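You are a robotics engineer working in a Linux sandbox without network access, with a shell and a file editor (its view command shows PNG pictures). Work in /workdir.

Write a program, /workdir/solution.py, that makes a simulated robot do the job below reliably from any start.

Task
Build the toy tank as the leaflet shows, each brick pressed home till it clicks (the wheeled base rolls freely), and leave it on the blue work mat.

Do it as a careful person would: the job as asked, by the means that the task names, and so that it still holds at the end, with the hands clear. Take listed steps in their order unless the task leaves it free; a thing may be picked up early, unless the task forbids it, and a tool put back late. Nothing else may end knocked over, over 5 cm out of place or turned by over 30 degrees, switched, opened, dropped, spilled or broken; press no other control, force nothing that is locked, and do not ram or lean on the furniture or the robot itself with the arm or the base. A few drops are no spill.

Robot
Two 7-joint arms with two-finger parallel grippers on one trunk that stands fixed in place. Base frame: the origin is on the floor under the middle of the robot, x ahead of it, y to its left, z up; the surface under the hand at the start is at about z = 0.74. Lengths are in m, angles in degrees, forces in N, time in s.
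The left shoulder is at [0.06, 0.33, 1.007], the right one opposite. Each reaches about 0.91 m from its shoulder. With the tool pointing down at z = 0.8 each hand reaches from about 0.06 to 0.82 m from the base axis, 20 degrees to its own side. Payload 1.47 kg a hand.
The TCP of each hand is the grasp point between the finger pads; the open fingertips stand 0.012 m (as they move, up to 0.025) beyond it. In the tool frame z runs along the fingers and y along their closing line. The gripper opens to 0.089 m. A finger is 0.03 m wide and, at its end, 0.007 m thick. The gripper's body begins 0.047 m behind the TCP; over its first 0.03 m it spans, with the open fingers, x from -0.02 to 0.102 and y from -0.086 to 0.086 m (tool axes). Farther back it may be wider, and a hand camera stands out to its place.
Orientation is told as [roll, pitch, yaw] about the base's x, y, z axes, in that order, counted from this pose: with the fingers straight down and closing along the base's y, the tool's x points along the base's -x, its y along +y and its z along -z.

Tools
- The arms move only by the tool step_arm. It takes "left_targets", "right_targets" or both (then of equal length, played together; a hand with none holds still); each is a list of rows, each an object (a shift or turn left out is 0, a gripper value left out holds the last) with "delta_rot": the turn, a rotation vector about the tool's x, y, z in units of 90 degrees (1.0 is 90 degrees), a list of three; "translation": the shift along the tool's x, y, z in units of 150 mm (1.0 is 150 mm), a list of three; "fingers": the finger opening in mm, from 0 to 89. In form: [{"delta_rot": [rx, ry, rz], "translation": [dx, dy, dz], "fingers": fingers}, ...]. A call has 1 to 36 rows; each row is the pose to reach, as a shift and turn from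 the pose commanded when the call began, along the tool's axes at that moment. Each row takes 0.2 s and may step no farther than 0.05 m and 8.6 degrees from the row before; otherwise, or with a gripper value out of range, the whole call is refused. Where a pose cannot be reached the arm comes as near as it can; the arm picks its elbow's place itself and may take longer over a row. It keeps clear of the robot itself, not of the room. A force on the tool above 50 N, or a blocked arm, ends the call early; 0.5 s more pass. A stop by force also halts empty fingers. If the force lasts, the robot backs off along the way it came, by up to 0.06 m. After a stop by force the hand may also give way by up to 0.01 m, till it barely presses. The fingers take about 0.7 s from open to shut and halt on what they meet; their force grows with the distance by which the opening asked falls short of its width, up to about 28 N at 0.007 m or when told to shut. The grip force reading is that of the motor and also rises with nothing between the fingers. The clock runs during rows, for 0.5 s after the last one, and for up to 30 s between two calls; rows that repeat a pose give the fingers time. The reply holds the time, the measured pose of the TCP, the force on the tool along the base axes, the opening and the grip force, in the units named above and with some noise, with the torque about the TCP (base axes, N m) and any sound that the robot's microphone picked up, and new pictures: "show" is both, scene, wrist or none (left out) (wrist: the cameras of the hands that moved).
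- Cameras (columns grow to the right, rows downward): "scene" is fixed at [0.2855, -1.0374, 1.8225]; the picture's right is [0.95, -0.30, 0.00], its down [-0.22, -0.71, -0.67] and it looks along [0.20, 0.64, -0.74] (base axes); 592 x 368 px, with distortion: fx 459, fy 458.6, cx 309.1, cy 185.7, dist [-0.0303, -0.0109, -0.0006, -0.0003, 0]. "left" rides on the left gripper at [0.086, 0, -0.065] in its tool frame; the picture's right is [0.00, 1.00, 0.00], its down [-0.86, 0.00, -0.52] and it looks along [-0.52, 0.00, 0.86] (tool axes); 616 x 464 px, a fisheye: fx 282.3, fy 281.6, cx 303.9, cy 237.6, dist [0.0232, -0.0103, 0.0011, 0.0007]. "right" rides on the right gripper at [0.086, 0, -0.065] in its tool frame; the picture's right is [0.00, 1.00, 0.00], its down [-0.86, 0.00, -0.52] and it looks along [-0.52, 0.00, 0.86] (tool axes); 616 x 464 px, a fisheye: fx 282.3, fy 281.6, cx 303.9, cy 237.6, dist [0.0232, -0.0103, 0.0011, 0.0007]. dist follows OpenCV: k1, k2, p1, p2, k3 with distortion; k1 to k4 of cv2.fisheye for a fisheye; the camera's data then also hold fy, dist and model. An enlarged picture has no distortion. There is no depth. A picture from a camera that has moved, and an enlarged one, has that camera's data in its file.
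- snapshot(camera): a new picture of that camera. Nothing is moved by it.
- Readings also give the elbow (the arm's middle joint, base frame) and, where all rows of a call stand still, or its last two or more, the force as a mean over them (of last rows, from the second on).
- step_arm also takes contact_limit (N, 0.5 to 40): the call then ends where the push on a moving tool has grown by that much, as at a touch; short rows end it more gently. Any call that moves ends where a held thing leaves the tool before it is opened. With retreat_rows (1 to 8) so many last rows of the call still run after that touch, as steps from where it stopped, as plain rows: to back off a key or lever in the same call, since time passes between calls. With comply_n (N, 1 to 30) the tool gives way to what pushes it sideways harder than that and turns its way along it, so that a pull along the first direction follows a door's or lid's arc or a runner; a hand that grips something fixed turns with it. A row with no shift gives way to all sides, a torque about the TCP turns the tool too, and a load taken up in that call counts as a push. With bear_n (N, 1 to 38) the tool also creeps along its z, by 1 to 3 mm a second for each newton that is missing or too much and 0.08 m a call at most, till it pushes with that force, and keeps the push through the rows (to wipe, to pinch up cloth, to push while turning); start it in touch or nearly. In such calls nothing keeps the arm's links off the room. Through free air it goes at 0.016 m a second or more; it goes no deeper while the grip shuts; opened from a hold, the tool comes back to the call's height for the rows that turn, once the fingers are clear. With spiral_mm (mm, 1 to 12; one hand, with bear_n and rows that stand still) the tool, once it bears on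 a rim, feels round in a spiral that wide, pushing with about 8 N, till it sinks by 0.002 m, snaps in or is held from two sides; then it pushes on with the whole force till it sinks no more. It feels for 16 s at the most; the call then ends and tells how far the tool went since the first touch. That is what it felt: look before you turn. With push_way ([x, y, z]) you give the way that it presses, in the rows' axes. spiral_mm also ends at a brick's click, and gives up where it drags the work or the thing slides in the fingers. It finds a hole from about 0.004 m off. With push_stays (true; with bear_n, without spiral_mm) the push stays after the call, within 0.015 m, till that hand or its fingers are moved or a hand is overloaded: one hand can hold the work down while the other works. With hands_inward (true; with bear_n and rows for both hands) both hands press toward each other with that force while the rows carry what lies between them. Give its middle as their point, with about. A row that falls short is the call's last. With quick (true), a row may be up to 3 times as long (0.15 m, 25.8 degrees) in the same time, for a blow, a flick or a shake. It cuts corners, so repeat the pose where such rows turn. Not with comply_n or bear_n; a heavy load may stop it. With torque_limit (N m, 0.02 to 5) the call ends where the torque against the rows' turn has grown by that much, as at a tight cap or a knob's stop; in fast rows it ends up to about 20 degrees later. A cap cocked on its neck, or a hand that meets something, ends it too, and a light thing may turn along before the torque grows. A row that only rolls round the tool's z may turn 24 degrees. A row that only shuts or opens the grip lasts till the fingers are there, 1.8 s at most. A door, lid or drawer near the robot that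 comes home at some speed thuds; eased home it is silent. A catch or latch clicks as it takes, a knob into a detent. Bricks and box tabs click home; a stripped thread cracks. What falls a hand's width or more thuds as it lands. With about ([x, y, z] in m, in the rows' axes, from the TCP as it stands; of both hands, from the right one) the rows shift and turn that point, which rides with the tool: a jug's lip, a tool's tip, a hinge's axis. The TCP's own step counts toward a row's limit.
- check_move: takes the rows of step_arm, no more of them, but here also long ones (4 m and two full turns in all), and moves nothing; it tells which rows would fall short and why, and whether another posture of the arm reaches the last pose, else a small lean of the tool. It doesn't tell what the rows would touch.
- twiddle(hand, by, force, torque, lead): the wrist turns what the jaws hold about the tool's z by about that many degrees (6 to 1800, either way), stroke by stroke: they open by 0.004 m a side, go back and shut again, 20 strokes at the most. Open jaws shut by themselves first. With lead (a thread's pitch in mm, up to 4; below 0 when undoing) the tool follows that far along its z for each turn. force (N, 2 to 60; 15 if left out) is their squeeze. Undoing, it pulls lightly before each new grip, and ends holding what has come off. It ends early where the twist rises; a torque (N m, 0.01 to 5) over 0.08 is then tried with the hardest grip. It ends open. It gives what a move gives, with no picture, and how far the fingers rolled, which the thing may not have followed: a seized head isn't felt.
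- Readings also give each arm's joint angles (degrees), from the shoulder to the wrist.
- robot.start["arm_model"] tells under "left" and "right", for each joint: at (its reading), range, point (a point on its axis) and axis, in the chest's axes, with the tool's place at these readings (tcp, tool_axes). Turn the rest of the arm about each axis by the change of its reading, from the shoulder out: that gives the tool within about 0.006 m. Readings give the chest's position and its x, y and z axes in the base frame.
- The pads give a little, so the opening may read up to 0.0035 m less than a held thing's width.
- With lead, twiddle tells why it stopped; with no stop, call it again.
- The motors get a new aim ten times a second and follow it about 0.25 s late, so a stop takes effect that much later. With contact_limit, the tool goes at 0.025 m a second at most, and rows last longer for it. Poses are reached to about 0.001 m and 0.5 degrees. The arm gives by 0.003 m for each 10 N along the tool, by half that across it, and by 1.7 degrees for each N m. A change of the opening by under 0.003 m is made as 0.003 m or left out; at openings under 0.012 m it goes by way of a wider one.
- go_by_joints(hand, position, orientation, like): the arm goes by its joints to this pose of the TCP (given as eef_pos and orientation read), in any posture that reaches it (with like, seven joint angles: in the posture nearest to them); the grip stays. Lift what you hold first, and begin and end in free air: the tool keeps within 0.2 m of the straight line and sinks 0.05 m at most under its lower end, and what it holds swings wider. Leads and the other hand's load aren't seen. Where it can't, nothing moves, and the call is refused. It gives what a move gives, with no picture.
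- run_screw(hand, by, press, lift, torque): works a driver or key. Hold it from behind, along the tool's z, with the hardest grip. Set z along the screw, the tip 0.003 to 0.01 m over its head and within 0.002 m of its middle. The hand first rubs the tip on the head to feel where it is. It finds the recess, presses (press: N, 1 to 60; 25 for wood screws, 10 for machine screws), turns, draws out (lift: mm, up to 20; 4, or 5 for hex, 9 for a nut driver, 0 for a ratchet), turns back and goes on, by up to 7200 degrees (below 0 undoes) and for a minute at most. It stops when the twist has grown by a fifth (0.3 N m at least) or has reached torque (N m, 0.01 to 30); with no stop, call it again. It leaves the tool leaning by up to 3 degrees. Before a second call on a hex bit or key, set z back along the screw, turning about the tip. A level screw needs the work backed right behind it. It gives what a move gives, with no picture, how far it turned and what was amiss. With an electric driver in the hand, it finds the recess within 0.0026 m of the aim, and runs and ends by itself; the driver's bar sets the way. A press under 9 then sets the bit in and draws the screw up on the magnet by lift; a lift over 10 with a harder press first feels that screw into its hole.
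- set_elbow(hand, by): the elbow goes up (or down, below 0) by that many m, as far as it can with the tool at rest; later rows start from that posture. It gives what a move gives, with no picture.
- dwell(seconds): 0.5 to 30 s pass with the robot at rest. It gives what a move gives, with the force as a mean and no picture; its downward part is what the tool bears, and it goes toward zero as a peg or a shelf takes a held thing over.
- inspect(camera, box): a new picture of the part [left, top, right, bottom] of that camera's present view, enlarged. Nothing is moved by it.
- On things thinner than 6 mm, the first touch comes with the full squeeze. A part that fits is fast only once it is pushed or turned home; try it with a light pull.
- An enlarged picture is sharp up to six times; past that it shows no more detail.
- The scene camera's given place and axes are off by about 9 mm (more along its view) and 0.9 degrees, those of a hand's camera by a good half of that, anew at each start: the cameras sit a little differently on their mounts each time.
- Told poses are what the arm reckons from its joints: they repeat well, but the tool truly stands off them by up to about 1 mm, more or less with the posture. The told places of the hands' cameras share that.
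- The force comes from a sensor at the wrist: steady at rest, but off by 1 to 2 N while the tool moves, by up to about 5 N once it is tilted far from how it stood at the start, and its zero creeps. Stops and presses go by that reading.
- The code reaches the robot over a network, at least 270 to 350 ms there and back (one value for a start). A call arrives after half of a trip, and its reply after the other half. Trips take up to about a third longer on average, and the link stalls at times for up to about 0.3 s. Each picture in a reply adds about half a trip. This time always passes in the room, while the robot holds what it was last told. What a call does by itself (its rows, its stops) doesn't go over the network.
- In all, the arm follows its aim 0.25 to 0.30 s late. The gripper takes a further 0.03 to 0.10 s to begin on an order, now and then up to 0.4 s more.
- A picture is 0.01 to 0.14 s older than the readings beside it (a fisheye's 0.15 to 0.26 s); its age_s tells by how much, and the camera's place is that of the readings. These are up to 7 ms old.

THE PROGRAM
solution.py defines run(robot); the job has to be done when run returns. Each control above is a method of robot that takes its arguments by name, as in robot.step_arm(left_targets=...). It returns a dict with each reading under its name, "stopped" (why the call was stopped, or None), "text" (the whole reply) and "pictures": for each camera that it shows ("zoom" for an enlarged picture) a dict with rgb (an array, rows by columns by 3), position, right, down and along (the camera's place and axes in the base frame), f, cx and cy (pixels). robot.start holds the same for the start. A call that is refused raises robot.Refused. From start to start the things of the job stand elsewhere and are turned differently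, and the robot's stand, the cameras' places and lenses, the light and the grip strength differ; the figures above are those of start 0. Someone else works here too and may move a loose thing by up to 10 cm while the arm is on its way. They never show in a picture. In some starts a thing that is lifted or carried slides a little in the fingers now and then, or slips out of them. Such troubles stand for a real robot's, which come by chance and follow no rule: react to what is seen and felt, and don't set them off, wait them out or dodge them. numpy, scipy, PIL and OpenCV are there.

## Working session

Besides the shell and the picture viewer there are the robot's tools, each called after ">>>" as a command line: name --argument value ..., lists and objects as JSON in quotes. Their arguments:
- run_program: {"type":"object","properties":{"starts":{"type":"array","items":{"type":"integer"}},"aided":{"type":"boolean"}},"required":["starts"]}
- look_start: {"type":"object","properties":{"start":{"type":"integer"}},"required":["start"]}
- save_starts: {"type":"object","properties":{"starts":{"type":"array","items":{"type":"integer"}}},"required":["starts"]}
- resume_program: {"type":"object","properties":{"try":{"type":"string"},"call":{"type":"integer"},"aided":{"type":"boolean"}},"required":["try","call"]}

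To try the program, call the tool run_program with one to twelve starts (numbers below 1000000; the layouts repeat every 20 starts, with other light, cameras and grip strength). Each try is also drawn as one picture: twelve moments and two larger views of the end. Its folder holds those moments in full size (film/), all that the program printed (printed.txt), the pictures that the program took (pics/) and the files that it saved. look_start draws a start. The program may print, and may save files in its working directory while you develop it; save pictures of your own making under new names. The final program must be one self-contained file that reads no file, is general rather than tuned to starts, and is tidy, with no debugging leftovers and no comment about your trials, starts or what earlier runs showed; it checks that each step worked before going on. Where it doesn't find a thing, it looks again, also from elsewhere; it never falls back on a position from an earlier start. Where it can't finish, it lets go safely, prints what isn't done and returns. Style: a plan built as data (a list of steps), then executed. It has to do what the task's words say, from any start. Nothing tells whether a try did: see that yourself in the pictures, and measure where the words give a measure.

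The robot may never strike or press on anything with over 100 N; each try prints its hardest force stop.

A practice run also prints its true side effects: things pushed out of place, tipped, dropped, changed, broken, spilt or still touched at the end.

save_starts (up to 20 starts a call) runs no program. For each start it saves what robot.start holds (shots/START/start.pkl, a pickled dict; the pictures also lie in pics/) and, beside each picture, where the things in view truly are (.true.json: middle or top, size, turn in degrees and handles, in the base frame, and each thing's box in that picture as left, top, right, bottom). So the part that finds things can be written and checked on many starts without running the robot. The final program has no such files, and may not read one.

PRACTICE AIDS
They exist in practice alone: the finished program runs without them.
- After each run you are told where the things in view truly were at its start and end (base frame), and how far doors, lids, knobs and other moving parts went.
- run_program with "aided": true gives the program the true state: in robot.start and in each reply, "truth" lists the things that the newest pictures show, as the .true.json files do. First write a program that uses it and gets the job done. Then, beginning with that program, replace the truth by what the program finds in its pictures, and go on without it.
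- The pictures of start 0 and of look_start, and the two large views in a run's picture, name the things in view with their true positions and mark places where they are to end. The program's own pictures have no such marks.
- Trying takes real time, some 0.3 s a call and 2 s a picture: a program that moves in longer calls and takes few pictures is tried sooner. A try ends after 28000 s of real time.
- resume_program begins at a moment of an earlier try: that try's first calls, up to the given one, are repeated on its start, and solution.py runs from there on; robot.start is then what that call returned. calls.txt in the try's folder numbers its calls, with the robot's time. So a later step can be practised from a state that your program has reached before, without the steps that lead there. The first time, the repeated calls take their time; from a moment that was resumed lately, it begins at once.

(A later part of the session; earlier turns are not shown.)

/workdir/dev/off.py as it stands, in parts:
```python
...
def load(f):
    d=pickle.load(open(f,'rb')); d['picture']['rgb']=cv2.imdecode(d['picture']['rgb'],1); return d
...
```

```bash
cd /workdir && cat src/20_plan.py src/50_table.py && python - <<'EOF'
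import pickle, numpy as np
d=pickle.load(open('/tmp/pegs.pkl','rb'))
print(len(d), {k:(type(v).__name__, getattr(v,'shape',None)) for k,v in d[0].items()})
EOF
```

```text
# ------------------------------------------------------------------------------------------- plan

BASE = Kind('wheeled base', 'dark', wheeled_base, 8, 4, 5)
BLACK_PLATE = Kind('black 2x6 plate', 'dark', brick, 2, 6, 1)
GREEN_BRICK = Kind('green 2x6 brick', 'green', brick, 6, 2, 3)
GREEN_SLOPE = Kind('green slope', 'green', sloped_brick, 2, 4, 3)
YELLOW_PEG = Kind('yellow round brick', 'yellow', round_brick, 1, 1, 3)
GREY_PEG = Kind('grey round brick', 'grey', round_brick, 1, 1, 3)
BLACK_PEG = Kind('black round brick', 'black', round_brick, 1, 1, 3)
BEIGE_PLATE = Kind('beige 2x4 plate', 'beige', brick, 2, 4, 1)
LIME_SLOPE = Kind('light green slope', 'lime', sloped_brick, 2, 4, 3)
LIME_BRICK = Kind('light green 2x4 brick', 'lime', brick, 2, 4, 3)
BARREL = Kind('dark grey 1x8 brick', 'dark', brick, 8, 1, 3)
BROWN_DRUM = Kind('brown round brick', 'brown', round_brick, 2, 2, 3)
LIME_BAR = Kind('light green 1x3 brick', 'lime', brick, 3, 1, 3)
GREEN_PLATE = Kind('green 2x3 plate', 'green', brick, 3, 2, 1)
BEIGE_DISC = Kind('beige round plate', 'beige', round_brick, 2, 2, 1)


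@dataclass(frozen=True)
class Step:
    panel: int                  # the leaflet's picture
    kind: Kind
    at: tuple                   # the part's middle, in studs from the tank's rear right corner
    level: int                  # plate heights over the deck
    studs: int                  # how many studs it goes onto
    across: str                 # the tank's axis along which the fingers close
    offset: float = 0.0         # the fingers' middle from the part's, along the other axis
    tips: float = 5.5           # the fingertips' height over the part's underside
    side: tuple = (0, 0)        # the free side to come from, where the part goes against another
    ledge: bool = False         # whether the part behind it offers a rim, one plate high, to get caught on
    press: tuple = (0, 0)       # where the shut fingers press on it, from its middle

    @property
    def slot(self):
        """The part's pose in the tank's frame."""
        return frame(((self.at[0] - 4) * PITCH, (self.at[1] - 3) * PITCH, DECK_HEIGHT + self.level * LEVEL))

    @property
    def rests(self):
        """The heights at which the part may rest while it is not lined up."""
        return (STUD_HEIGHT, LEVEL) if self.ledge else (STUD_HEIGHT,)

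    @property
    def force(self):
        """A push that is enough to send the part home."""
        return 5.0 + 3.0 * self.studs


PLAN = [
    Step(2, BLACK_PLATE, (4, 3), 0, 8, 'x', tips=2.5),
    Step(2, BLACK_PLATE, (1, 3), 0, 8, 'x', tips=2.5, press=(1.2, 0)),
    Step(2, BLACK_PLATE, (7, 3), 0, 8, 'x', tips=2.5, press=(-1.2, 0)),
    Step(3, GREEN_BRICK, (3, 1), 1, 8, 'y', offset=-6),
    Step(3, GREEN_BRICK, (3, 5), 1, 8, 'y', offset=-6),
    Step(4, GREEN_SLOPE, (7, 3), 1, 8, 'y', offset=2.5, side=(1, 0), press=(-8, 0)),
    Step(4, YELLOW_PEG, (7.5, 0.5), 1, 1, 'x', offset=-10, side=(0, -1), press=(0, -10)),
    Step(4, YELLOW_PEG, (7.5, 5.5), 1, 1, 'x', offset=10, side=(0, 1), press=(0, 10)),
    Step(5, GREY_PEG, (6.5, 2.5), 4, 1, 'x'),
    Step(5, BEIGE_PLATE, (1, 3), 4, 4, 'x', tips=1.0, press=(1.2, 0)),
    Step(6, LIME_SLOPE, (5, 3), 4, 4, 'y', offset=-4, side=(-1, 0), press=(-8, 0)),
    Step(6, LIME_BRICK, (3, 3), 4, 4, 'y', side=(-1, 0), ledge=True),
    Step(7, BROWN_DRUM, (1, 3), 5, 4, 'y', offset=-3, side=(-1, 0), press=(-3, 0)),
    Step(7, BARREL, (6, 2.5), 7, 4, 'y', offset=-28, ledge=True, press=(-28, 0)),
    Step(8, BLACK_PEG, (2.5, 1.5), 7, 1, 'x', offset=-10, side=(0, -1), press=(0, -10)),
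    Step(8, LIME_BAR, (3.5, 3.5), 7, 3, 'x', offset=10, tips=12.0, side=(0, 1), press=(0, 10)),
    Step(9, GREEN_PLATE, (3.5, 3), 10, 6, 'y', offset=7, tips=1.0),
    Step(9, BLACK_PEG, (2.5, 1.5), 10, 1, 'x', offset=-10, side=(0, -1), press=(0, -10)),
    Step(10, BEIGE_DISC, (4, 3), 11, 4, 'y', offset=3, tips=1.0),
]


def tank_after(steps):
    """The tank as it stands after these steps."""
    tank = copy(BASE)
    tank.name, tank.colour, tank.model, tank.period, tank.is_tank = 'tank', None, None, 360, True
    for step in steps:
        tank.shape = tank.shape.joined(step.kind.shape, step.slot)
    return tank


class Trouble(Exception):
    """A step didn't work; it is tried again after a fresh look at the place, if one is given."""

    def __init__(self, what, place=None):
        super().__init__(what)
        self.place = place


class Missing(Trouble):
    """A thing was looked for everywhere, in vain."""


@dataclass(eq=False)
class Thing:
    """A part or the tank, and where it is."""
    kind: Kind
    pose: np.ndarray

    @property
    def shape(self):
        return self.kind.shape

    @property
    def xy(self):
        return self.pose[:2, 3]

    def outline(self):
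        return apply(self.pose, self.shape.outline())

    def feet(self):
        points = self.shape.outline()
        return apply(self.pose, points[points[:, 2] < 0.5])


# ------------------------------------------------------------------------------------------ table

LEAFLET_WIDTH, LEAFLET_HEIGHT, LEAFLET_LEAN = 420.0, 270.0, 27.0
SURVEY_HEIGHT, RELIEF_CELL = 260.0, 1.5


class Table:
    """What is known about the table and the things on it."""

    def __init__(self):
        self.height, self.white = 740.0, None
        self.low, self.high = np.full(2, np.inf), np.full(2, -np.inf)
        self.mat, self.mat_half = None, None
        self.leaflet = np.zeros((0, 3))
        self.stock = [BASE] + [step.kind for step in PLAN]      # what must be there
        self.things = []                                        # what has been found of it
        self.strange = np.zeros((0, 3))                         # points on what could not be made out
        self.dropped = {}                                       # where a kind of part left a hand
        self.site = None                                        # the finished tank, where it is to stand

    def parts(self):
        return [thing for thing in self.things if not thing.kind.is_tank]

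    def tanks(self):
        return [thing for thing in self.things if thing.kind.is_tank]

    def beware(self, points):
        self.strange = np.vstack([self.strange, points])

    def lose(self, thing):
        """Forgets a thing that has gone from its place, and keeps clear of where it may be."""
        steps = np.arange(-150, 151, 15)
        self.things.remove(thing)
        self.beware(grid(steps, steps).reshape(-1, 3) + (*thing.xy, thing.outline()[:, 2].max()))

    def inside_mat(self, points):
        """How far inside the mat's rim these points are."""
        points = np.asarray(points)[..., :2]
        return (self.mat_half - np.abs((points - self.mat[:2, 3]) @ self.mat[:2, :2])).min(-1)

    def mat_corners(self):
        """A frame at each corner of the mat, on the table, with its x and y along the rim."""
        signs = (-1, -1), (1, -1), (1, 1), (-1, 1)
        return [self.mat @ frame((*(self.mat_half * sign), -MAT_THICKNESS), 90 * i) for i, sign in enumerate(signs)]

    def ground(self, xy):
        return self.height + MAT_THICKNESS * (self.inside_mat(xy) > 0)

    def stands(self, thing):
        """Whether a thing stands upright, and on nothing but the table or the mat."""
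        return tilt_of(thing.pose) < 5 and thing.pose[2, 3] < self.height + MAT_THICKNESS + 2.5

    def stands_level(self, thing):
        """Whether a thing stands all on the mat or all beside it."""
        inside = self.inside_mat(thing.feet())
        return inside.min() > -3 or inside.max() < -1.5

    def prior(self, thing):
        return ON_TABLE if self.stands_level(thing) else ON_RIM

    def relief(self, corner, count):
        """The heights of the table and of the known things, on a square grid that begins at this corner."""
        steps = np.arange(count) * RELIEF_CELL
        heights = self.ground(grid(steps, steps) + (*corner, 0)).astype(np.float32)
        pieces = [apply(thing.pose, piece) for thing in self.things for piece in thing.shape.pieces]
        for piece in sorted(pieces, key=lambda piece: piece[:, 2].max()):
            cells = ((piece[:, :2] - corner) / RELIEF_CELL).round().astype(np.int32)
            cv2.fillConvexPoly(heights, cv2.convexHull(cells[:, ::-1].copy()), piece[:, 2].max())
        return heights

    def strange_spots(self):
        """The middles of the patches that could not be made out, the biggest first."""
        points, spots = self.strange[:, :2], []
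        while len(points):
            crowds = cKDTree(points).query_ball_point(points, 50, return_length=True)
            near = norm(points - points[crowds.argmax()], axis=1) < 70
            spots.append(points[near].mean(0))
            points = points[~near]
        return spots

    def obstacles(self, without=None):
        """Points on all that a hand must keep clear of; the table's two ends count as walls."""
        walls = grid(np.arange(0, 1200, 20), (self.low[1] - 5, self.high[1] + 5)).reshape(-1, 3) + (0, 0, 1500)
        outlines = [thing.outline() for thing in self.things if thing is not without]
        return np.vstack([walls, self.leaflet, self.strange, *outlines])

    def note_extent(self, overview):
        if overview.top.any():
            low, high = np.percentile(overview.points[overview.top][:, :2], (0.1, 99.9), axis=0)
            self.low, self.high = np.minimum(self.low, low), np.maximum(self.high, high)

    def note_mat(self, overview):
        """Tells whether the whole mat is in this overview."""
        points = overview.points[overview.mat][:, :2].astype(np.float32)
        if len(points) * overview.CELL ** 2 < 6000:
            return False
        middle, size, turn = cv2.minAreaRect(points)
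        self.mat, self.mat_half = frame((*middle, self.height + MAT_THICKNESS), turn), np.array(size) / 2 + 2
        return bool(overview.seen[cv2.dilate(overview.mat.astype(np.uint8), disc(9)) > 0].all())

    def note_leaflet(self, overview):
        """Finds the leaflet by the long dark line along its foot, behind the mat."""
        light = np.log(overview.colours.mean(2)).astype(np.float32)
        depths, sides = np.arange(95, 330, 1.5), np.arange(-420, 420, 3.0)
        best, foot = 0.45, None
        for turn in np.arange(-30, 30.1, 0.5):
            place = frame(self.mat[:3, 3], turn)
            band = sample(light, overview.cells(apply(place, grid(depths, sides))))
            dark = np.clip((np.minimum(band[:-8], band[8:]) - band[4:-4]) / 0.08, 0, 1)
            along = cv2.blur(dark, (int(LEAFLET_WIDTH / 3), 1), borderType=cv2.BORDER_CONSTANT)
            merit = along - depths[4:-4, None] / 2000
            row, column = np.unravel_index(merit.argmax(), merit.shape)
            if merit[row, column] > best:
                best, foot = merit[row, column], place @ frame((depths[row + 4] - 7, sides[column], 0))
        if foot is None:
            return False
        face = grid(np.arange(0, LEAFLET_HEIGHT + 1, 15), np.linspace(-0.53, 0.53, 30) * LEAFLET_WIDTH).reshape(-1, 3)
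        self.leaflet = apply(foot, np.c_[face[:, 0] * np.tan(np.radians(LEAFLET_LEAN)), face[:, 1], face[:, 0]])
        dbg_log('leaflet', foot[:2, 3] - self.mat[:2, 3], yaw_of(foot), best)  # DBG
        return True

    def neighbours(self, xy, without=None):
        """The things that may hide a part at this place, as blockers."""
        return [(thing.pose, thing.shape) for thing in self.things
                if thing is not without and norm(thing.xy - xy) < 170]

    def blobs(self, overview):
        """The patches of an overview that nothing known accounts for, biggest first."""
        known = np.zeros(overview.seen.shape, np.uint8)
        for points in [thing.outline() for thing in self.things] + [self.leaflet]:
            known |= overview.shadow(points)
        rest = overview.covered & (overview.inside > 0) & (cv2.dilate(overview.hull().astype(np.uint8), disc(7)) > 0)
        rest = cv2.morphologyEx((rest & (cv2.dilate(known, disc(7)) == 0)).astype(np.uint8), cv2.MORPH_OPEN, disc(9))
        _, labels, stats, _ = cv2.connectedComponentsWithStats(rest)
        return [labels == i for i in np.argsort(-stats[:, 4]) if i and stats[i, 4] * overview.CELL ** 2 > 170]

    def forget_doubtful(self, overview):
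        """Forgets parts where the table shows bare, and those that something unknown lies right against."""
        self.things = [thing for thing in self.things
                       if overview.read(overview.bare, apply(thing.pose, thing.kind.footprint)).mean() < 0.45]
        for blob in filter(overview.solid, self.blobs(overview)):
            near = cv2.dilate(blob.astype(np.uint8), disc(11))
            self.things = [thing for thing in self.things
                          if not ((overview.shadow(thing.outline()) & near).any() and overview.shows_whole(thing))]
        if len(self.strange):
            self.strange = self.strange[overview.read(overview.inside, self.strange) < 5]

    def look_over(self, arm):
        """Takes stock of what the hand's camera shows from here."""
        overview = arm.overview(self.height)
        if overview.white is None:
            return
        self.white = overview.white
        self.note_extent(overview)
        self.forget_doubtful(overview)
        for blob in self.blobs(overview):
            if overview.inside[blob].max() > 35:
                middle, radius = cv2.minEnclosingCircle(overview.points[blob][:, :2].astype(np.float32))
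                self.explain(arm.closeup((*middle, self.height), min(radius + 12, 130)), overview, blob)
        for blob in filter(overview.solid, self.blobs(overview)):
            self.beware(overview.points[blob][::7] + (0, 0, DECK_HEIGHT))
        dbg_overview(overview, self)  # DBG

    def explain(self, view, overview, blob):
        """Notes the parts that make up a blob, one after the other."""
        patches = [blob]
        while patches:
            xy = overview.points[patches[0]][:, :2].mean(0)
            thing = identify(self.stock, view, overview, patches[0], self.ground, self.neighbours(xy))
            dbg_found(view, thing)  # DBG
            if thing and overview.shows_whole(thing) and all(norm(thing.xy - other.xy) > 10 for other in self.things):
                self.things.append(thing)
                patches = [patch for patch in self.blobs(overview) if (patch & np.any(patches, 0)).any()]
            else:
                patches.pop(0)
236 {'run': ('str', None), 'grey': ('bool', ()), 'trait': ('float', None), 'px': ('ndarray', (12130, 3)), 'ring': ('ndarray', (39618, 3)), 'crop': ('ndarray', (110, 110, 3)), 'sc': ('float64', ()), 'dist': ('float64', ())}
```

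```bash
cd /workdir && cat src/30_vision.py; ls dev; cat dev/off.py
```

```text
# ----------------------------------------------------------------------------------------- vision

# A prior tells how far a fit may be expected to shift a shape along, and turn it round, its x, y and z.
ON_TABLE = (9, 9, 0.5, 0.3, 0.3, 5)
ON_RIM = (9, 9, 1, 1, 1, 4)         # partly on the mat
FIT_RANGES = (2, 1.2, 0.7, 0.5)     # how far an edge is looked for, round by round
GOOD_FIT, FAIR_FIT = 0.6, 0.4       # shares of a shape's edges that are found


def disc(size):
    return cv2.getStructuringElement(cv2.MORPH_ELLIPSE, (size, size))


def sample(image, pixels, method=cv2.INTER_LINEAR):
    pixels = pixels.astype(np.float32)
    return cv2.remap(image, pixels[..., 0], pixels[..., 1], method)


def bluish(colours):
    return colours[..., 2] > 1.45 * colours[..., 0]


def gradients(rgb, blur):
    image = cv2.GaussianBlur(np.log(rgb.astype(np.float32) + 18), (0, 0), blur)
    return cv2.Sobel(image, cv2.CV_32F, 1, 0) / 8, cv2.Sobel(image, cv2.CV_32F, 0, 1) / 8


class Closeup:
    """An enlarged picture of a hand camera. Blockers are (pose, shape) pairs that may hide edges."""

    def __init__(self, picture, hand, camera, fingers):
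        self.rgb, self.focal = picture['rgb'], picture['f']
        self.centre = np.array([picture['cx'], picture['cy']])
        self.hand, self.camera, self.fingers = hand, camera, fingers
        self.smooth = cv2.GaussianBlur(self.rgb.astype(np.float32), (0, 0), 1.0)
        self.tensor = None

    def pixels(self, points):
        """Projects points given in the camera's frame."""
        return self.centre + self.focal * points[..., :2] / points[..., 2:]

    def project(self, pose, points):
        return self.pixels(apply(inv(self.camera) @ pose, points))

    def scale(self, pose):
        """Pixels per mm at this place."""
        return self.focal / apply(inv(self.camera), pose[:3, 3])[2]

    def edges(self, pose, shape, blockers=()):
        """The edge points in sight, with their pixels, normals and weights."""
        eye = self.camera[:3, 3]
        points, tangents, weights = shape.seen_from(apply(inv(pose), eye))
        pixels = self.project(pose, points)
        along = self.project(pose, points + 0.1 * tangents) - pixels
        length = norm(along, axis=1)
        seen = (pixels > 6).all(1) & (pixels < np.array(self.rgb.shape[1::-1]) - 7).all(1) & (length > 1e-3)
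        for place, blocker in [(self.hand, self.fingers), *blockers]:
            seen[seen] = ~blocker.hides(apply(inv(place) @ pose, points[seen]), apply(inv(place), eye))
        normals = np.c_[-along[seen, 1], along[seen, 0]] / length[seen, None]
        return points[seen], pixels[seen], normals, weights[seen]

    def match(self, pixels, normals, reach):
        """How far along its normal each point's nearest clear edge lies, and how sure that is."""
        steps = np.arange(-reach - 2, reach + 3)
        line = pixels[:, None] + steps[None, :, None] * normals[:, None]
        across = np.c_[normals[:, 1], -normals[:, 0]][:, None]
        profile = np.mean([sample(self.smooth, line + side * across) for side in (-1.5, 0, 1.5)], 0)
        slope = norm(profile[:, 2:] - profile[:, :-2], axis=2) / 2
        inner, steps = slope[:, 1:-1], steps[2:-2]
        peaks = (inner >= slope[:, :-2]) & (inner > slope[:, 2:])
        merit = peaks * np.sqrt(inner) * np.exp(-0.5 * (steps / (0.7 * reach)) ** 2)
        rows, best = np.arange(len(pixels)), merit.argmax(1)
        before, peak, after = (slope[rows, best + i] for i in range(3))
        offsets = steps[best] + np.clip((before - after) / np.minimum(2 * (before - 2 * peak + after), -1e-6), -1, 1)
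        sure = np.clip((peak - 0.8) / (1.5 + 0.03 * profile.mean((1, 2))), 0, 1)
        return offsets, sure * peaks.any(1)

    def map_edges(self, scale, blur):
        """Works out how strong an edge each pixel has in any direction."""
        gx, gy = (g * scale for g in gradients(self.rgb, max(1.0, blur * scale)))
        self.tensor = np.dstack([(gx * gx).sum(2), 2 * (gx * gy).sum(2), (gy * gy).sum(2)])

    def discount(self, pose, shape):
        """Wipes the edges that a known thing accounts for from the edge map."""
        _, pixels, normals, _ = self.edges(pose, shape)
        if len(pixels) >= 10:
            offsets, sure = self.match(pixels, normals, 3)
            for pixel in pixels[(np.abs(offsets) < 1.5) & (sure > 0.3)].round().astype(int):
                cv2.circle(self.tensor, pixel.tolist(), round(1.2 * self.scale(pose)), (0, 0, 0), -1)

    def support(self, pose, shape, shifts, blockers=(), tilts=np.eye(3)[None]):
        """How well the picture bears out the shape at each shift and tilt (0 to 1), and how much of it shows."""
        if self.tensor is None:
            self.map_edges(self.scale(pose), 0.45)
        points, _, normals, weights = self.edges(pose, shape, blockers)
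        if len(points) < 10:
            return np.zeros(len(shifts)), 0.0
        some = np.random.RandomState(0).permutation(len(points))[:300]
        axes = (self.camera[:3, :3].T @ tilts @ pose[:3, :3]).astype(np.float32)
        places = apply(inv(self.camera), pose[:3, 3] + shifts).astype(np.float32)
        near = points[some].astype(np.float32) @ axes.transpose(0, 2, 1) + places[:, None]
        nx, ny = normals[some].T.astype(np.float32)
        tensor = sample(self.tensor, self.pixels(near), cv2.INTER_NEAREST)
        edge = np.sqrt(np.maximum((tensor * np.c_[nx * nx, nx * ny, ny * ny]).sum(2), 0))
        return (edge / (edge + 0.3)) @ weights[some] / weights[some].sum(), weights.sum()

    def search(self, poses, shape, shifts, blockers=()):
        """The best of these poses and shifts."""
        scores = np.array([self.support(pose, shape, shifts, blockers)[0] for pose in poses])
        pose, shift = np.unravel_index(scores.argmax(), scores.shape)
        return shifted(poses[pose], shifts[shift])

    def refine(self, pose, shape, prior=ON_TABLE, blockers=()):
        """The pose nearby that fits best, and the share of its edges that were found."""
        camera = self.camera
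        change, share = adjust([(self, shape, blockers, lambda x: (camera, pose @ nudge(x)))], prior)
        return pose @ nudge(change), share

    def locate(self, pose, shape, span, turns=(0,), prior=ON_TABLE, blockers=()):
        """Fits a shape that lies within span of the pose, turned by about one of the turns."""
        steps = np.arange(-span, span + 0.01, 1.0)
        poses = [pose @ frame(yaw=turn) for turn in turns]
        pose = self.search(poses, shape, grid(steps, steps).reshape(-1, 3), blockers)
        return self.refine(pose, shape, prior, blockers)

    def silhouette(self, pose, shape):
        mask = np.zeros(self.rgb.shape[:2], np.uint8)
        for piece in shape.pieces:
            cv2.fillConvexPoly(mask, cv2.convexHull(self.project(pose, piece).round().astype(np.int32)), 1)
        return mask

    def headings(self, middle, radius):
        """The two directions on the table, modulo a right angle, that most edges follow."""
        steps = np.arange(-radius, radius, 0.4)
        pixels = self.project(frame(middle), grid(steps, steps))
        inside = cv2.erode(sample(np.ones(self.rgb.shape[:2], np.uint8), pixels), disc(13))
        gy, gx = gradients(sample(self.rgb, pixels), 1.5)
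        doubled = (gx * gx - gy * gy).sum(2) + 2j * (gx * gy).sum(2)
        strength = np.abs(doubled) ** 0.5 * inside
        votes = np.bincount((np.degrees(np.angle(doubled)) / 2).round().astype(int).ravel() % 90,
                            (strength ** 2 / (strength ** 2 + 0.05 ** 2)).ravel(), 90)
        votes = sum(np.roll(votes, i) * (3 - abs(i)) for i in range(-2, 3))
        first = votes.argmax()
        return first, np.where(np.abs(wrap(np.arange(90) - first, 90)) > 5, votes, 0).argmax()


def adjust(sights, prior, ranges=FIT_RANGES):
    """Fits unknowns x, 0 within about prior, to the edges in some close-ups.

    Each sight is (close-up, shape, blockers, x -> (camera's pose, shape's pose)).
    Returns x and the share of the edges that were found where they belong.
    """
    prior = np.array(prior, float)
    x = np.zeros(len(prior))
    for reach in ranges:
        matches, sure, spread, total = [], [], [], 0.0
        for view, shape, blockers, poses in sights:
            view.camera, pose = poses(x)
            points, pixels, normals, weights = view.edges(pose, shape, blockers)
            if len(points) < 10:
                return x, 0.0
            steps = max(2, round(reach * view.scale(pose)))
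            offsets, found = view.match(pixels, normals, steps)
            matches.append((view, poses, points, normals, (pixels * normals).sum(1) + offsets))
            sure.append(found * weights)
            spread.append(np.full(len(points), max(0.8, 0.35 * steps)))
            total += weights.sum()
        sure, spread = np.concatenate(sure), np.concatenate(spread)
        misses = edge_misses(matches, x)
        slopes = np.stack([(edge_misses(matches, x + 0.01 * unit) - misses) / 0.01 for unit in np.eye(len(x))], 1)
        step = np.zeros(len(x))
        for _ in range(6):
            trust = 0.1 * sure / (1 + ((misses + slopes @ step) / spread) ** 2) ** 2
            step = -np.linalg.solve(slopes.T @ (trust[:, None] * slopes) + np.diag(prior ** -2),
                                    slopes.T @ (trust * misses) + x / prior ** 2)
        x = x + step
    return x, sure[np.abs(edge_misses(matches, x)) < 1.5].sum() / total


def edge_misses(matches, x):
    misses = []
    for view, poses, points, normals, targets in matches:
        camera, pose = poses(x)
        misses.append((view.pixels(apply(inv(camera) @ pose, points)) * normals).sum(1) - targets)
    return np.concatenate(misses)


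def fisheye(lens, points):
    """Pixels of a hand camera's plain picture for points in its frame."""
    off_axis = np.hypot(points[..., 0], points[..., 1]) + 1e-9
    angle = np.arctan2(off_axis, points[..., 2])
    angle = angle * (1 + sum(k * angle ** (2 * i + 2) for i, k in enumerate(lens['dist'])))
    return (lens['cx'], lens['cy']) + (lens['f'], lens['fy']) * points[..., :2] * (angle / off_axis)[..., None]


def gripper_row(picture):
    """The row of a hand camera's plain picture below which the gripper fills it."""
    return picture['cy'] + 0.2 * picture['f']


class WideView(Closeup):
    """A hand camera's plain picture, without the rows that the gripper fills."""

    def __init__(self, picture, hand, camera, fingers):
        super().__init__({**picture, 'rgb': picture['rgb'][:int(gripper_row(picture))]}, hand, camera, fingers)
        self.lens = picture

    def pixels(self, points):
        return fisheye(self.lens, points)


class Overview:
    """A hand camera's plain picture as a map of the table: what is bare top, mat, or something else."""

    CELL = 1.5

    def __init__(self, picture, camera, table_height):
        rgb = picture['rgb']
        self.eye = camera[:3, 3]
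        steps = np.arange(-480, 480, self.CELL)
        self.points = grid(steps, steps) + (*self.eye[:2], table_height)
        pixels = fisheye(picture, apply(inv(camera), self.points))
        in_front = (norm(pixels - (picture['cx'], picture['cy']), axis=2) < 0.98 * picture['f']) & (pixels[..., 1] > 2)
        self.seen = in_front & (pixels[..., 1] < gripper_row(picture))
        gx, gy = gradients(rgb, 1.0)
        rough = np.sqrt((gx * gx + gy * gy).mean(2))
        self.rough = sample(rough, pixels)
        limit = max(0.014, 3.5 * np.median(self.rough[self.seen]))
        smooth = cv2.morphologyEx((rough < limit).astype(np.uint8), cv2.MORPH_OPEN, disc(3))
        smooth = sample(smooth, pixels, cv2.INTER_NEAREST) * self.seen
        _, labels, stats, _ = cv2.connectedComponentsWithStats(smooth, connectivity=4)
        self.colours = sample(rgb, pixels).astype(float) + 1
        self.mat, self.top, self.white = np.zeros_like(self.seen), np.zeros_like(self.seen), None
        near = norm(self.points[..., :2] - self.eye[:2], axis=2) < 260
        regions = [labels == i for i in np.flatnonzero(stats[:, 4] * self.CELL ** 2 > 2000) if i]
        regions = [(region, np.median(self.colours[region], 0)) for region in regions]
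        for region, colour in sorted(regions, key=lambda item: -(item[0] & near).sum() * item[1].mean()):
            if bluish(colour):
                self.mat |= region
            elif self.white is None:
                self.top, self.white = region, colour
            elif self.joins_top(region, colour):
                self.top |= region
        self.bare = cv2.morphologyEx((self.top | self.mat).astype(np.uint8), cv2.MORPH_OPEN, disc(9))
        self.covered = cv2.morphologyEx(1 - self.bare, cv2.MORPH_OPEN, disc(9)) > 0
        well_seen = self.seen & (norm(self.points[..., :2] - self.eye[:2], axis=2) < 370)
        self.inside = cv2.distanceTransform(well_seen.astype(np.uint8), cv2.DIST_L2, 5) * self.CELL

    def joins_top(self, region, colour):
        """Whether this smooth region is more of the table's top, cut off by the mat or by parts."""
        ratio = np.log(colour / self.white)
        return np.ptp(ratio) < 0.12 and ratio.mean() > -0.45 and (region & self.hull()).sum() > 0.3 * region.sum()

    def hull(self):
        """The cells that lie within the table's outline."""
        mask = (self.top | self.mat).astype(np.uint8)
        if mask.any():
            cv2.fillConvexPoly(mask, cv2.convexHull(cv2.findNonZero(mask)), 1)
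        return mask > 0

    def cells(self, points):
        return (points[..., 1::-1] - self.points[0, 0, 1::-1]) / self.CELL

    def read(self, layer, points):
        """What one of the map's layers holds at these points."""
        return sample(layer, self.cells(points)[None], cv2.INTER_NEAREST)[0]

    def shows_whole(self, thing):
        inside = self.inside[self.shadow(thing.outline()) > 0]
        return inside.size > 0 and inside.min() > 14

    def solid(self, blob):
        """Whether a patch is more than a shadow: it has sharp edges, and is not as blue as the mat."""
        core = cv2.erode(blob.astype(np.uint8), disc(5)) > 0
        return np.percentile(self.rough[core], 70) > 0.03 and bluish(self.colours[core]).mean() < 0.6

    def shadow(self, points):
        """The map cells that a convex solid through these points hides."""
        drop = (self.eye[2] - self.points[0, 0, 2]) / np.maximum(self.eye[2] - points[:, 2:], 20)
        mask = np.zeros(self.seen.shape, np.uint8)
        cells = self.cells(self.eye + (points - self.eye) * drop)
        cv2.fillConvexPoly(mask, cv2.convexHull(cells.round().astype(np.int32)), 1)
        return mask
arm.py
base.py
bias.py
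build.py
cmp.py
colours.py
debug.py
ed.py
fk.py
geo.py
lg.sh
lt.sh
mc.py
mk.sh
mont.py
names.py
off.py
plan_sim.py
pushes.py
raw.py
reid.py
sum.sh
t_base.py
t_bear.py
t_drop.py
t_elbow.py
t_first.py
t_go.py
t_lip.py
t_moved.py
t_noclick.py
t_off.py
t_peg.py
t_pop.py
t_slope.py
t_spiral.py
t_survey.py
t_tank.py
t_two.py
t_upto.py
t_vern.py
tries.py
"""offline helpers: exec(open('dev/off.py').read())"""
import glob,pickle,sys,os,re
exec(''.join(open(f).read() for f in sorted(glob.glob('/workdir/src/*.py'))))
exec(open('/workdir/dev/debug.py').read())
def dbg_log(*a):
    if DBG.get('say'): print(*[('%.2f' % x if isinstance(x, float) else x) for x in a])
def load(f):
    d=pickle.load(open(f,'rb')); d['picture']['rgb']=cv2.imdecode(d['picture']['rgb'],1); return d
def view_of(d):
    if d['what']=='wide': return Overview(d['picture'],d['hand']@d['mount'],d['a'])
    return (Closeup if d['what']=='zoom' else WideView)(d['picture'],d['hand'],d['hand']@d['mount'],finger_shape(d['opening']))
def pics(run): return sorted(glob.glob(f'{run}/p[0-9]*.pkl'))
KIND={k.name:k for k in [BASE]+[s.kind for s in PLAN]}
class FakeRobot:
    class Refused(Exception): pass
    def __init__(self, start=11): self.start = pickle.load(open(f'/workdir/shots/{start}/start.pkl', 'rb'))
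def restore(ck):
    global CK
    CK = open(ck, 'rb').read()
    return dbg_restore(FakeRobot(0))
def hunt_case(run, n):
    h = pickle.load(open(f'/workdir/runs/{run}/h%03d.pkl' % n, 'rb')); T = Table(); T.__dict__.update(h['table'])
    K = dict(KIND); K['tank'] = tank_after(PLAN[:20 - h['table']['stock']])
    T.things = [Thing(K[a], b) for a, b in T.things]
    return [view_of(load(f'/workdir/runs/{run}/p%03d.pkl' % i)) for i in (n - 1, n)], T, K[h['kind']], h['xy']
```

```bash
cd /workdir && cat dev/colours.py; python - <<'EOF'
import pickle, numpy as np
d=pickle.load(open('/tmp/pegs.pkl','rb'))
print(d[0]['px'][:3], d[0]['ring'][:3], d[0]['trait'])
A=(0.68, 0.58, 0.38)
g=np.array([x['grey'] for x in d]); print(g.sum(), (~g).sum())
def rep(name,f):
    v=np.array([f(x) for x in d])
    a=np.sort(v[g]); b=np.sort(v[~g])[::-1]
    print('%-22s grey lowest'%name, a[:5].round(4), 'black highest', b[:5].round(4), 'ratio %.2f'%(a[0]/max(b[0],1e-9)))
rep('trait',lambda x:x['trait'])
for p in (1,3,10,25,50):
  for q in (10,25,50,75):
    rep('p%d / ring q%d'%(p,q), lambda x:np.percentile(x['px'].mean(1),p)/np.percentile(x['ring'].mean(1),q))
EOF
```

```text
exec(open('/workdir/dev/off.py').read())
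sys.path.insert(0,'dev'); from cmp import truth
NAME={'dark grey wheeled base':BASE,'black two-by-six building plate':BLACK_PLATE,'green two-by-six brick':GREEN_BRICK,'yellow round brick':YELLOW_PEG,'green two-by-four sloped brick':GREEN_SLOPE,'beige two-by-four building plate':BEIGE_PLATE,'grey round brick':GREY_PEG,'light green two-by-four sloped brick':LIME_SLOPE,'light green two-by-four brick':LIME_BRICK,'brown round brick':BROWN_DRUM,'dark grey one-by-eight brick':BARREL}
out=[]
for r in sys.argv[1:]:
    s=int(re.search(r'start(\d+)',r).group(1)); T=truth(s)
    ds={int(f[-7:-4]):f for f in pics(r)}
    for l in open(r+'/log.txt'):
        m=re.search(r"found (\d+) \('(.*?)', array\(\[(.*?)\]\), np.float64\((.*?)\)",l)
        if not m: continue
        n=int(m[1]); k=KIND[m[2]]; p=np.array([float(x) for x in m[3].split(',')]); pose=frame(p,float(m[4]))
        d=load(ds[n])
        if np.abs(d['mount']-CAMERA).max()==0: continue
        w=next(x for x in (load(ds[i]) for i in range(n,0,-1)) if x['what']=='wide')
        t=min(T,key=lambda t:norm(t[1][:2]-p[:2])); e=norm(t[1][:2]-p[:2])
        if e<4 and NAME[t[0]].model==k.model: k=NAME[t[0]]
        elif e>30 and k.peg: k=BLACK_PEG
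        elif e>30 and k in (LIME_BAR,GREEN_PLATE,BEIGE_DISC): pass
        else: continue
        key=(r,w['t'])
        if DBG.get('key')!=key: DBG['key']=key; ov=view_of(w)
        v=view_of(d); mask=v.silhouette(pose,k.shape)
        px=v.smooth[cv2.erode(mask, disc(2 * int(v.scale(pose)) + 1)) > 0]
        ring=v.smooth[(cv2.dilate(mask,disc(int(30*v.scale(pose))|1))>0)&(cv2.dilate(mask,disc(int(14*v.scale(pose))|1))==0)]
        x,y,ww,hh=cv2.boundingRect(mask)
        out.append(dict(kind=k.name,run=r,n=n,px=px[::3],white=ov.white,ring=ring[::9],crop=cv2.resize(v.rgb[y:y+hh,x:x+ww],(64,64))))
pickle.dump(out,open('/tmp/col.pkl','wb')); print(len(out))
[[58.45198  51.70504  36.26677 ]
 [57.48088  50.874825 35.66782 ]
 [56.604607 50.11607  35.229836]] [[194.47331 177.39055 132.89452]
 [194.53802 177.24002 133.03352]
 [194.66055 177.22923 133.07364]] 0.0
78 158
trait                  grey lowest [0.006 0.007 0.008 0.008 0.01 ] black highest [0.013 0.013 0.012 0.012 0.011] ratio 0.46
p1 / ring q10          grey lowest [0.2048 0.2125 0.2158 0.2287 0.2324] black highest [0.1821 0.1818 0.1799 0.1771 0.1647] ratio 1.12
p1 / ring q25          grey lowest [0.1976 0.201  0.2059 0.2215 0.2246] black highest [0.1781 0.176  0.1714 0.1667 0.1628] ratio 1.11
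p1 / ring q50          grey lowest [0.1926 0.1927 0.201  0.2047 0.2146] black highest [0.1755 0.1734 0.1644 0.161  0.1603] ratio 1.10
p1 / ring q75          grey lowest [0.1853 0.1883 0.1936 0.1961 0.1977] black highest [0.1726 0.1705 0.1611 0.1581 0.157 ] ratio 1.07
p3 / ring q10          grey lowest [0.2509 0.2847 0.2848 0.2863 0.288 ] black highest [0.3475 0.2917 0.2196 0.2187 0.2112] ratio 0.72
p3 / ring q25          grey lowest [0.2337 0.2746 0.2762 0.2771 0.2794] black highest [0.2786 0.2647 0.2148 0.2139 0.2058] ratio 0.84
p3 / ring q50          grey lowest [0.224  0.2444 0.2601 0.2603 0.2693] black highest [0.2117 0.2107 0.2027 0.1963 0.1918] ratio 1.06
p3 / ring q75          grey lowest [0.2154 0.2312 0.2464 0.2524 0.2632] black highest [0.2082 0.2072 0.1993 0.1929 0.1886] ratio 1.03
p10 / ring q10         grey lowest [0.3477 0.3609 0.3771 0.3792 0.3812] black highest [1.357  1.0543 0.4056 0.3996 0.3781] ratio 0.26
p10 / ring q25         grey lowest [0.3354 0.3496 0.3634 0.3714 0.3719] black highest [1.0878 0.9565 0.3801 0.2954 0.2939] ratio 0.31
p10 / ring q50         grey lowest [0.3271 0.3413 0.3592 0.3621 0.3657] black highest [0.3677 0.2911 0.2897 0.2792 0.2778] ratio 0.89
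p10 / ring q75         grey lowest [0.3197 0.3329 0.3494 0.3517 0.3547] black highest [0.3583 0.2862 0.2849 0.2745 0.273 ] ratio 0.89
p25 / ring q10         grey lowest [0.4017 0.4201 0.4203 0.421  0.4223] black highest [1.8132 1.3326 0.6133 0.5864 0.555 ] ratio 0.22
p25 / ring q25         grey lowest [0.3934 0.4055 0.4103 0.4108 0.4135] black highest [1.4535 1.209  0.4817 0.4785 0.4768] ratio 0.27
p25 / ring q50         grey lowest [0.3836 0.3954 0.3981 0.3998 0.4016] black highest [0.4707 0.468  0.4486 0.4453 0.441 ] ratio 0.81
p25 / ring q75         grey lowest [0.3701 0.3778 0.3818 0.3865 0.3873] black highest [0.4626 0.4411 0.4378 0.4371 0.4336] ratio 0.80
p50 / ring q10         grey lowest [0.4563 0.4608 0.4664 0.4774 0.4847] black highest [2.4152 1.7844 0.7918 0.7554 0.753 ] ratio 0.19
p50 / ring q25         grey lowest [0.4469 0.4515 0.4544 0.4599 0.468 ] black highest [1.9361 1.6189 0.7438 0.7422 0.7298] ratio 0.23
p50 / ring q50         grey lowest [0.4328 0.4357 0.4475 0.4499 0.4509] black highest [0.7324 0.718  0.7179 0.7047 0.7029] ratio 0.59
p50 / ring q75         grey lowest [0.4161 0.4174 0.4204 0.4346 0.4397] black highest [0.7202 0.7056 0.6994 0.6918 0.6903] ratio 0.58
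```

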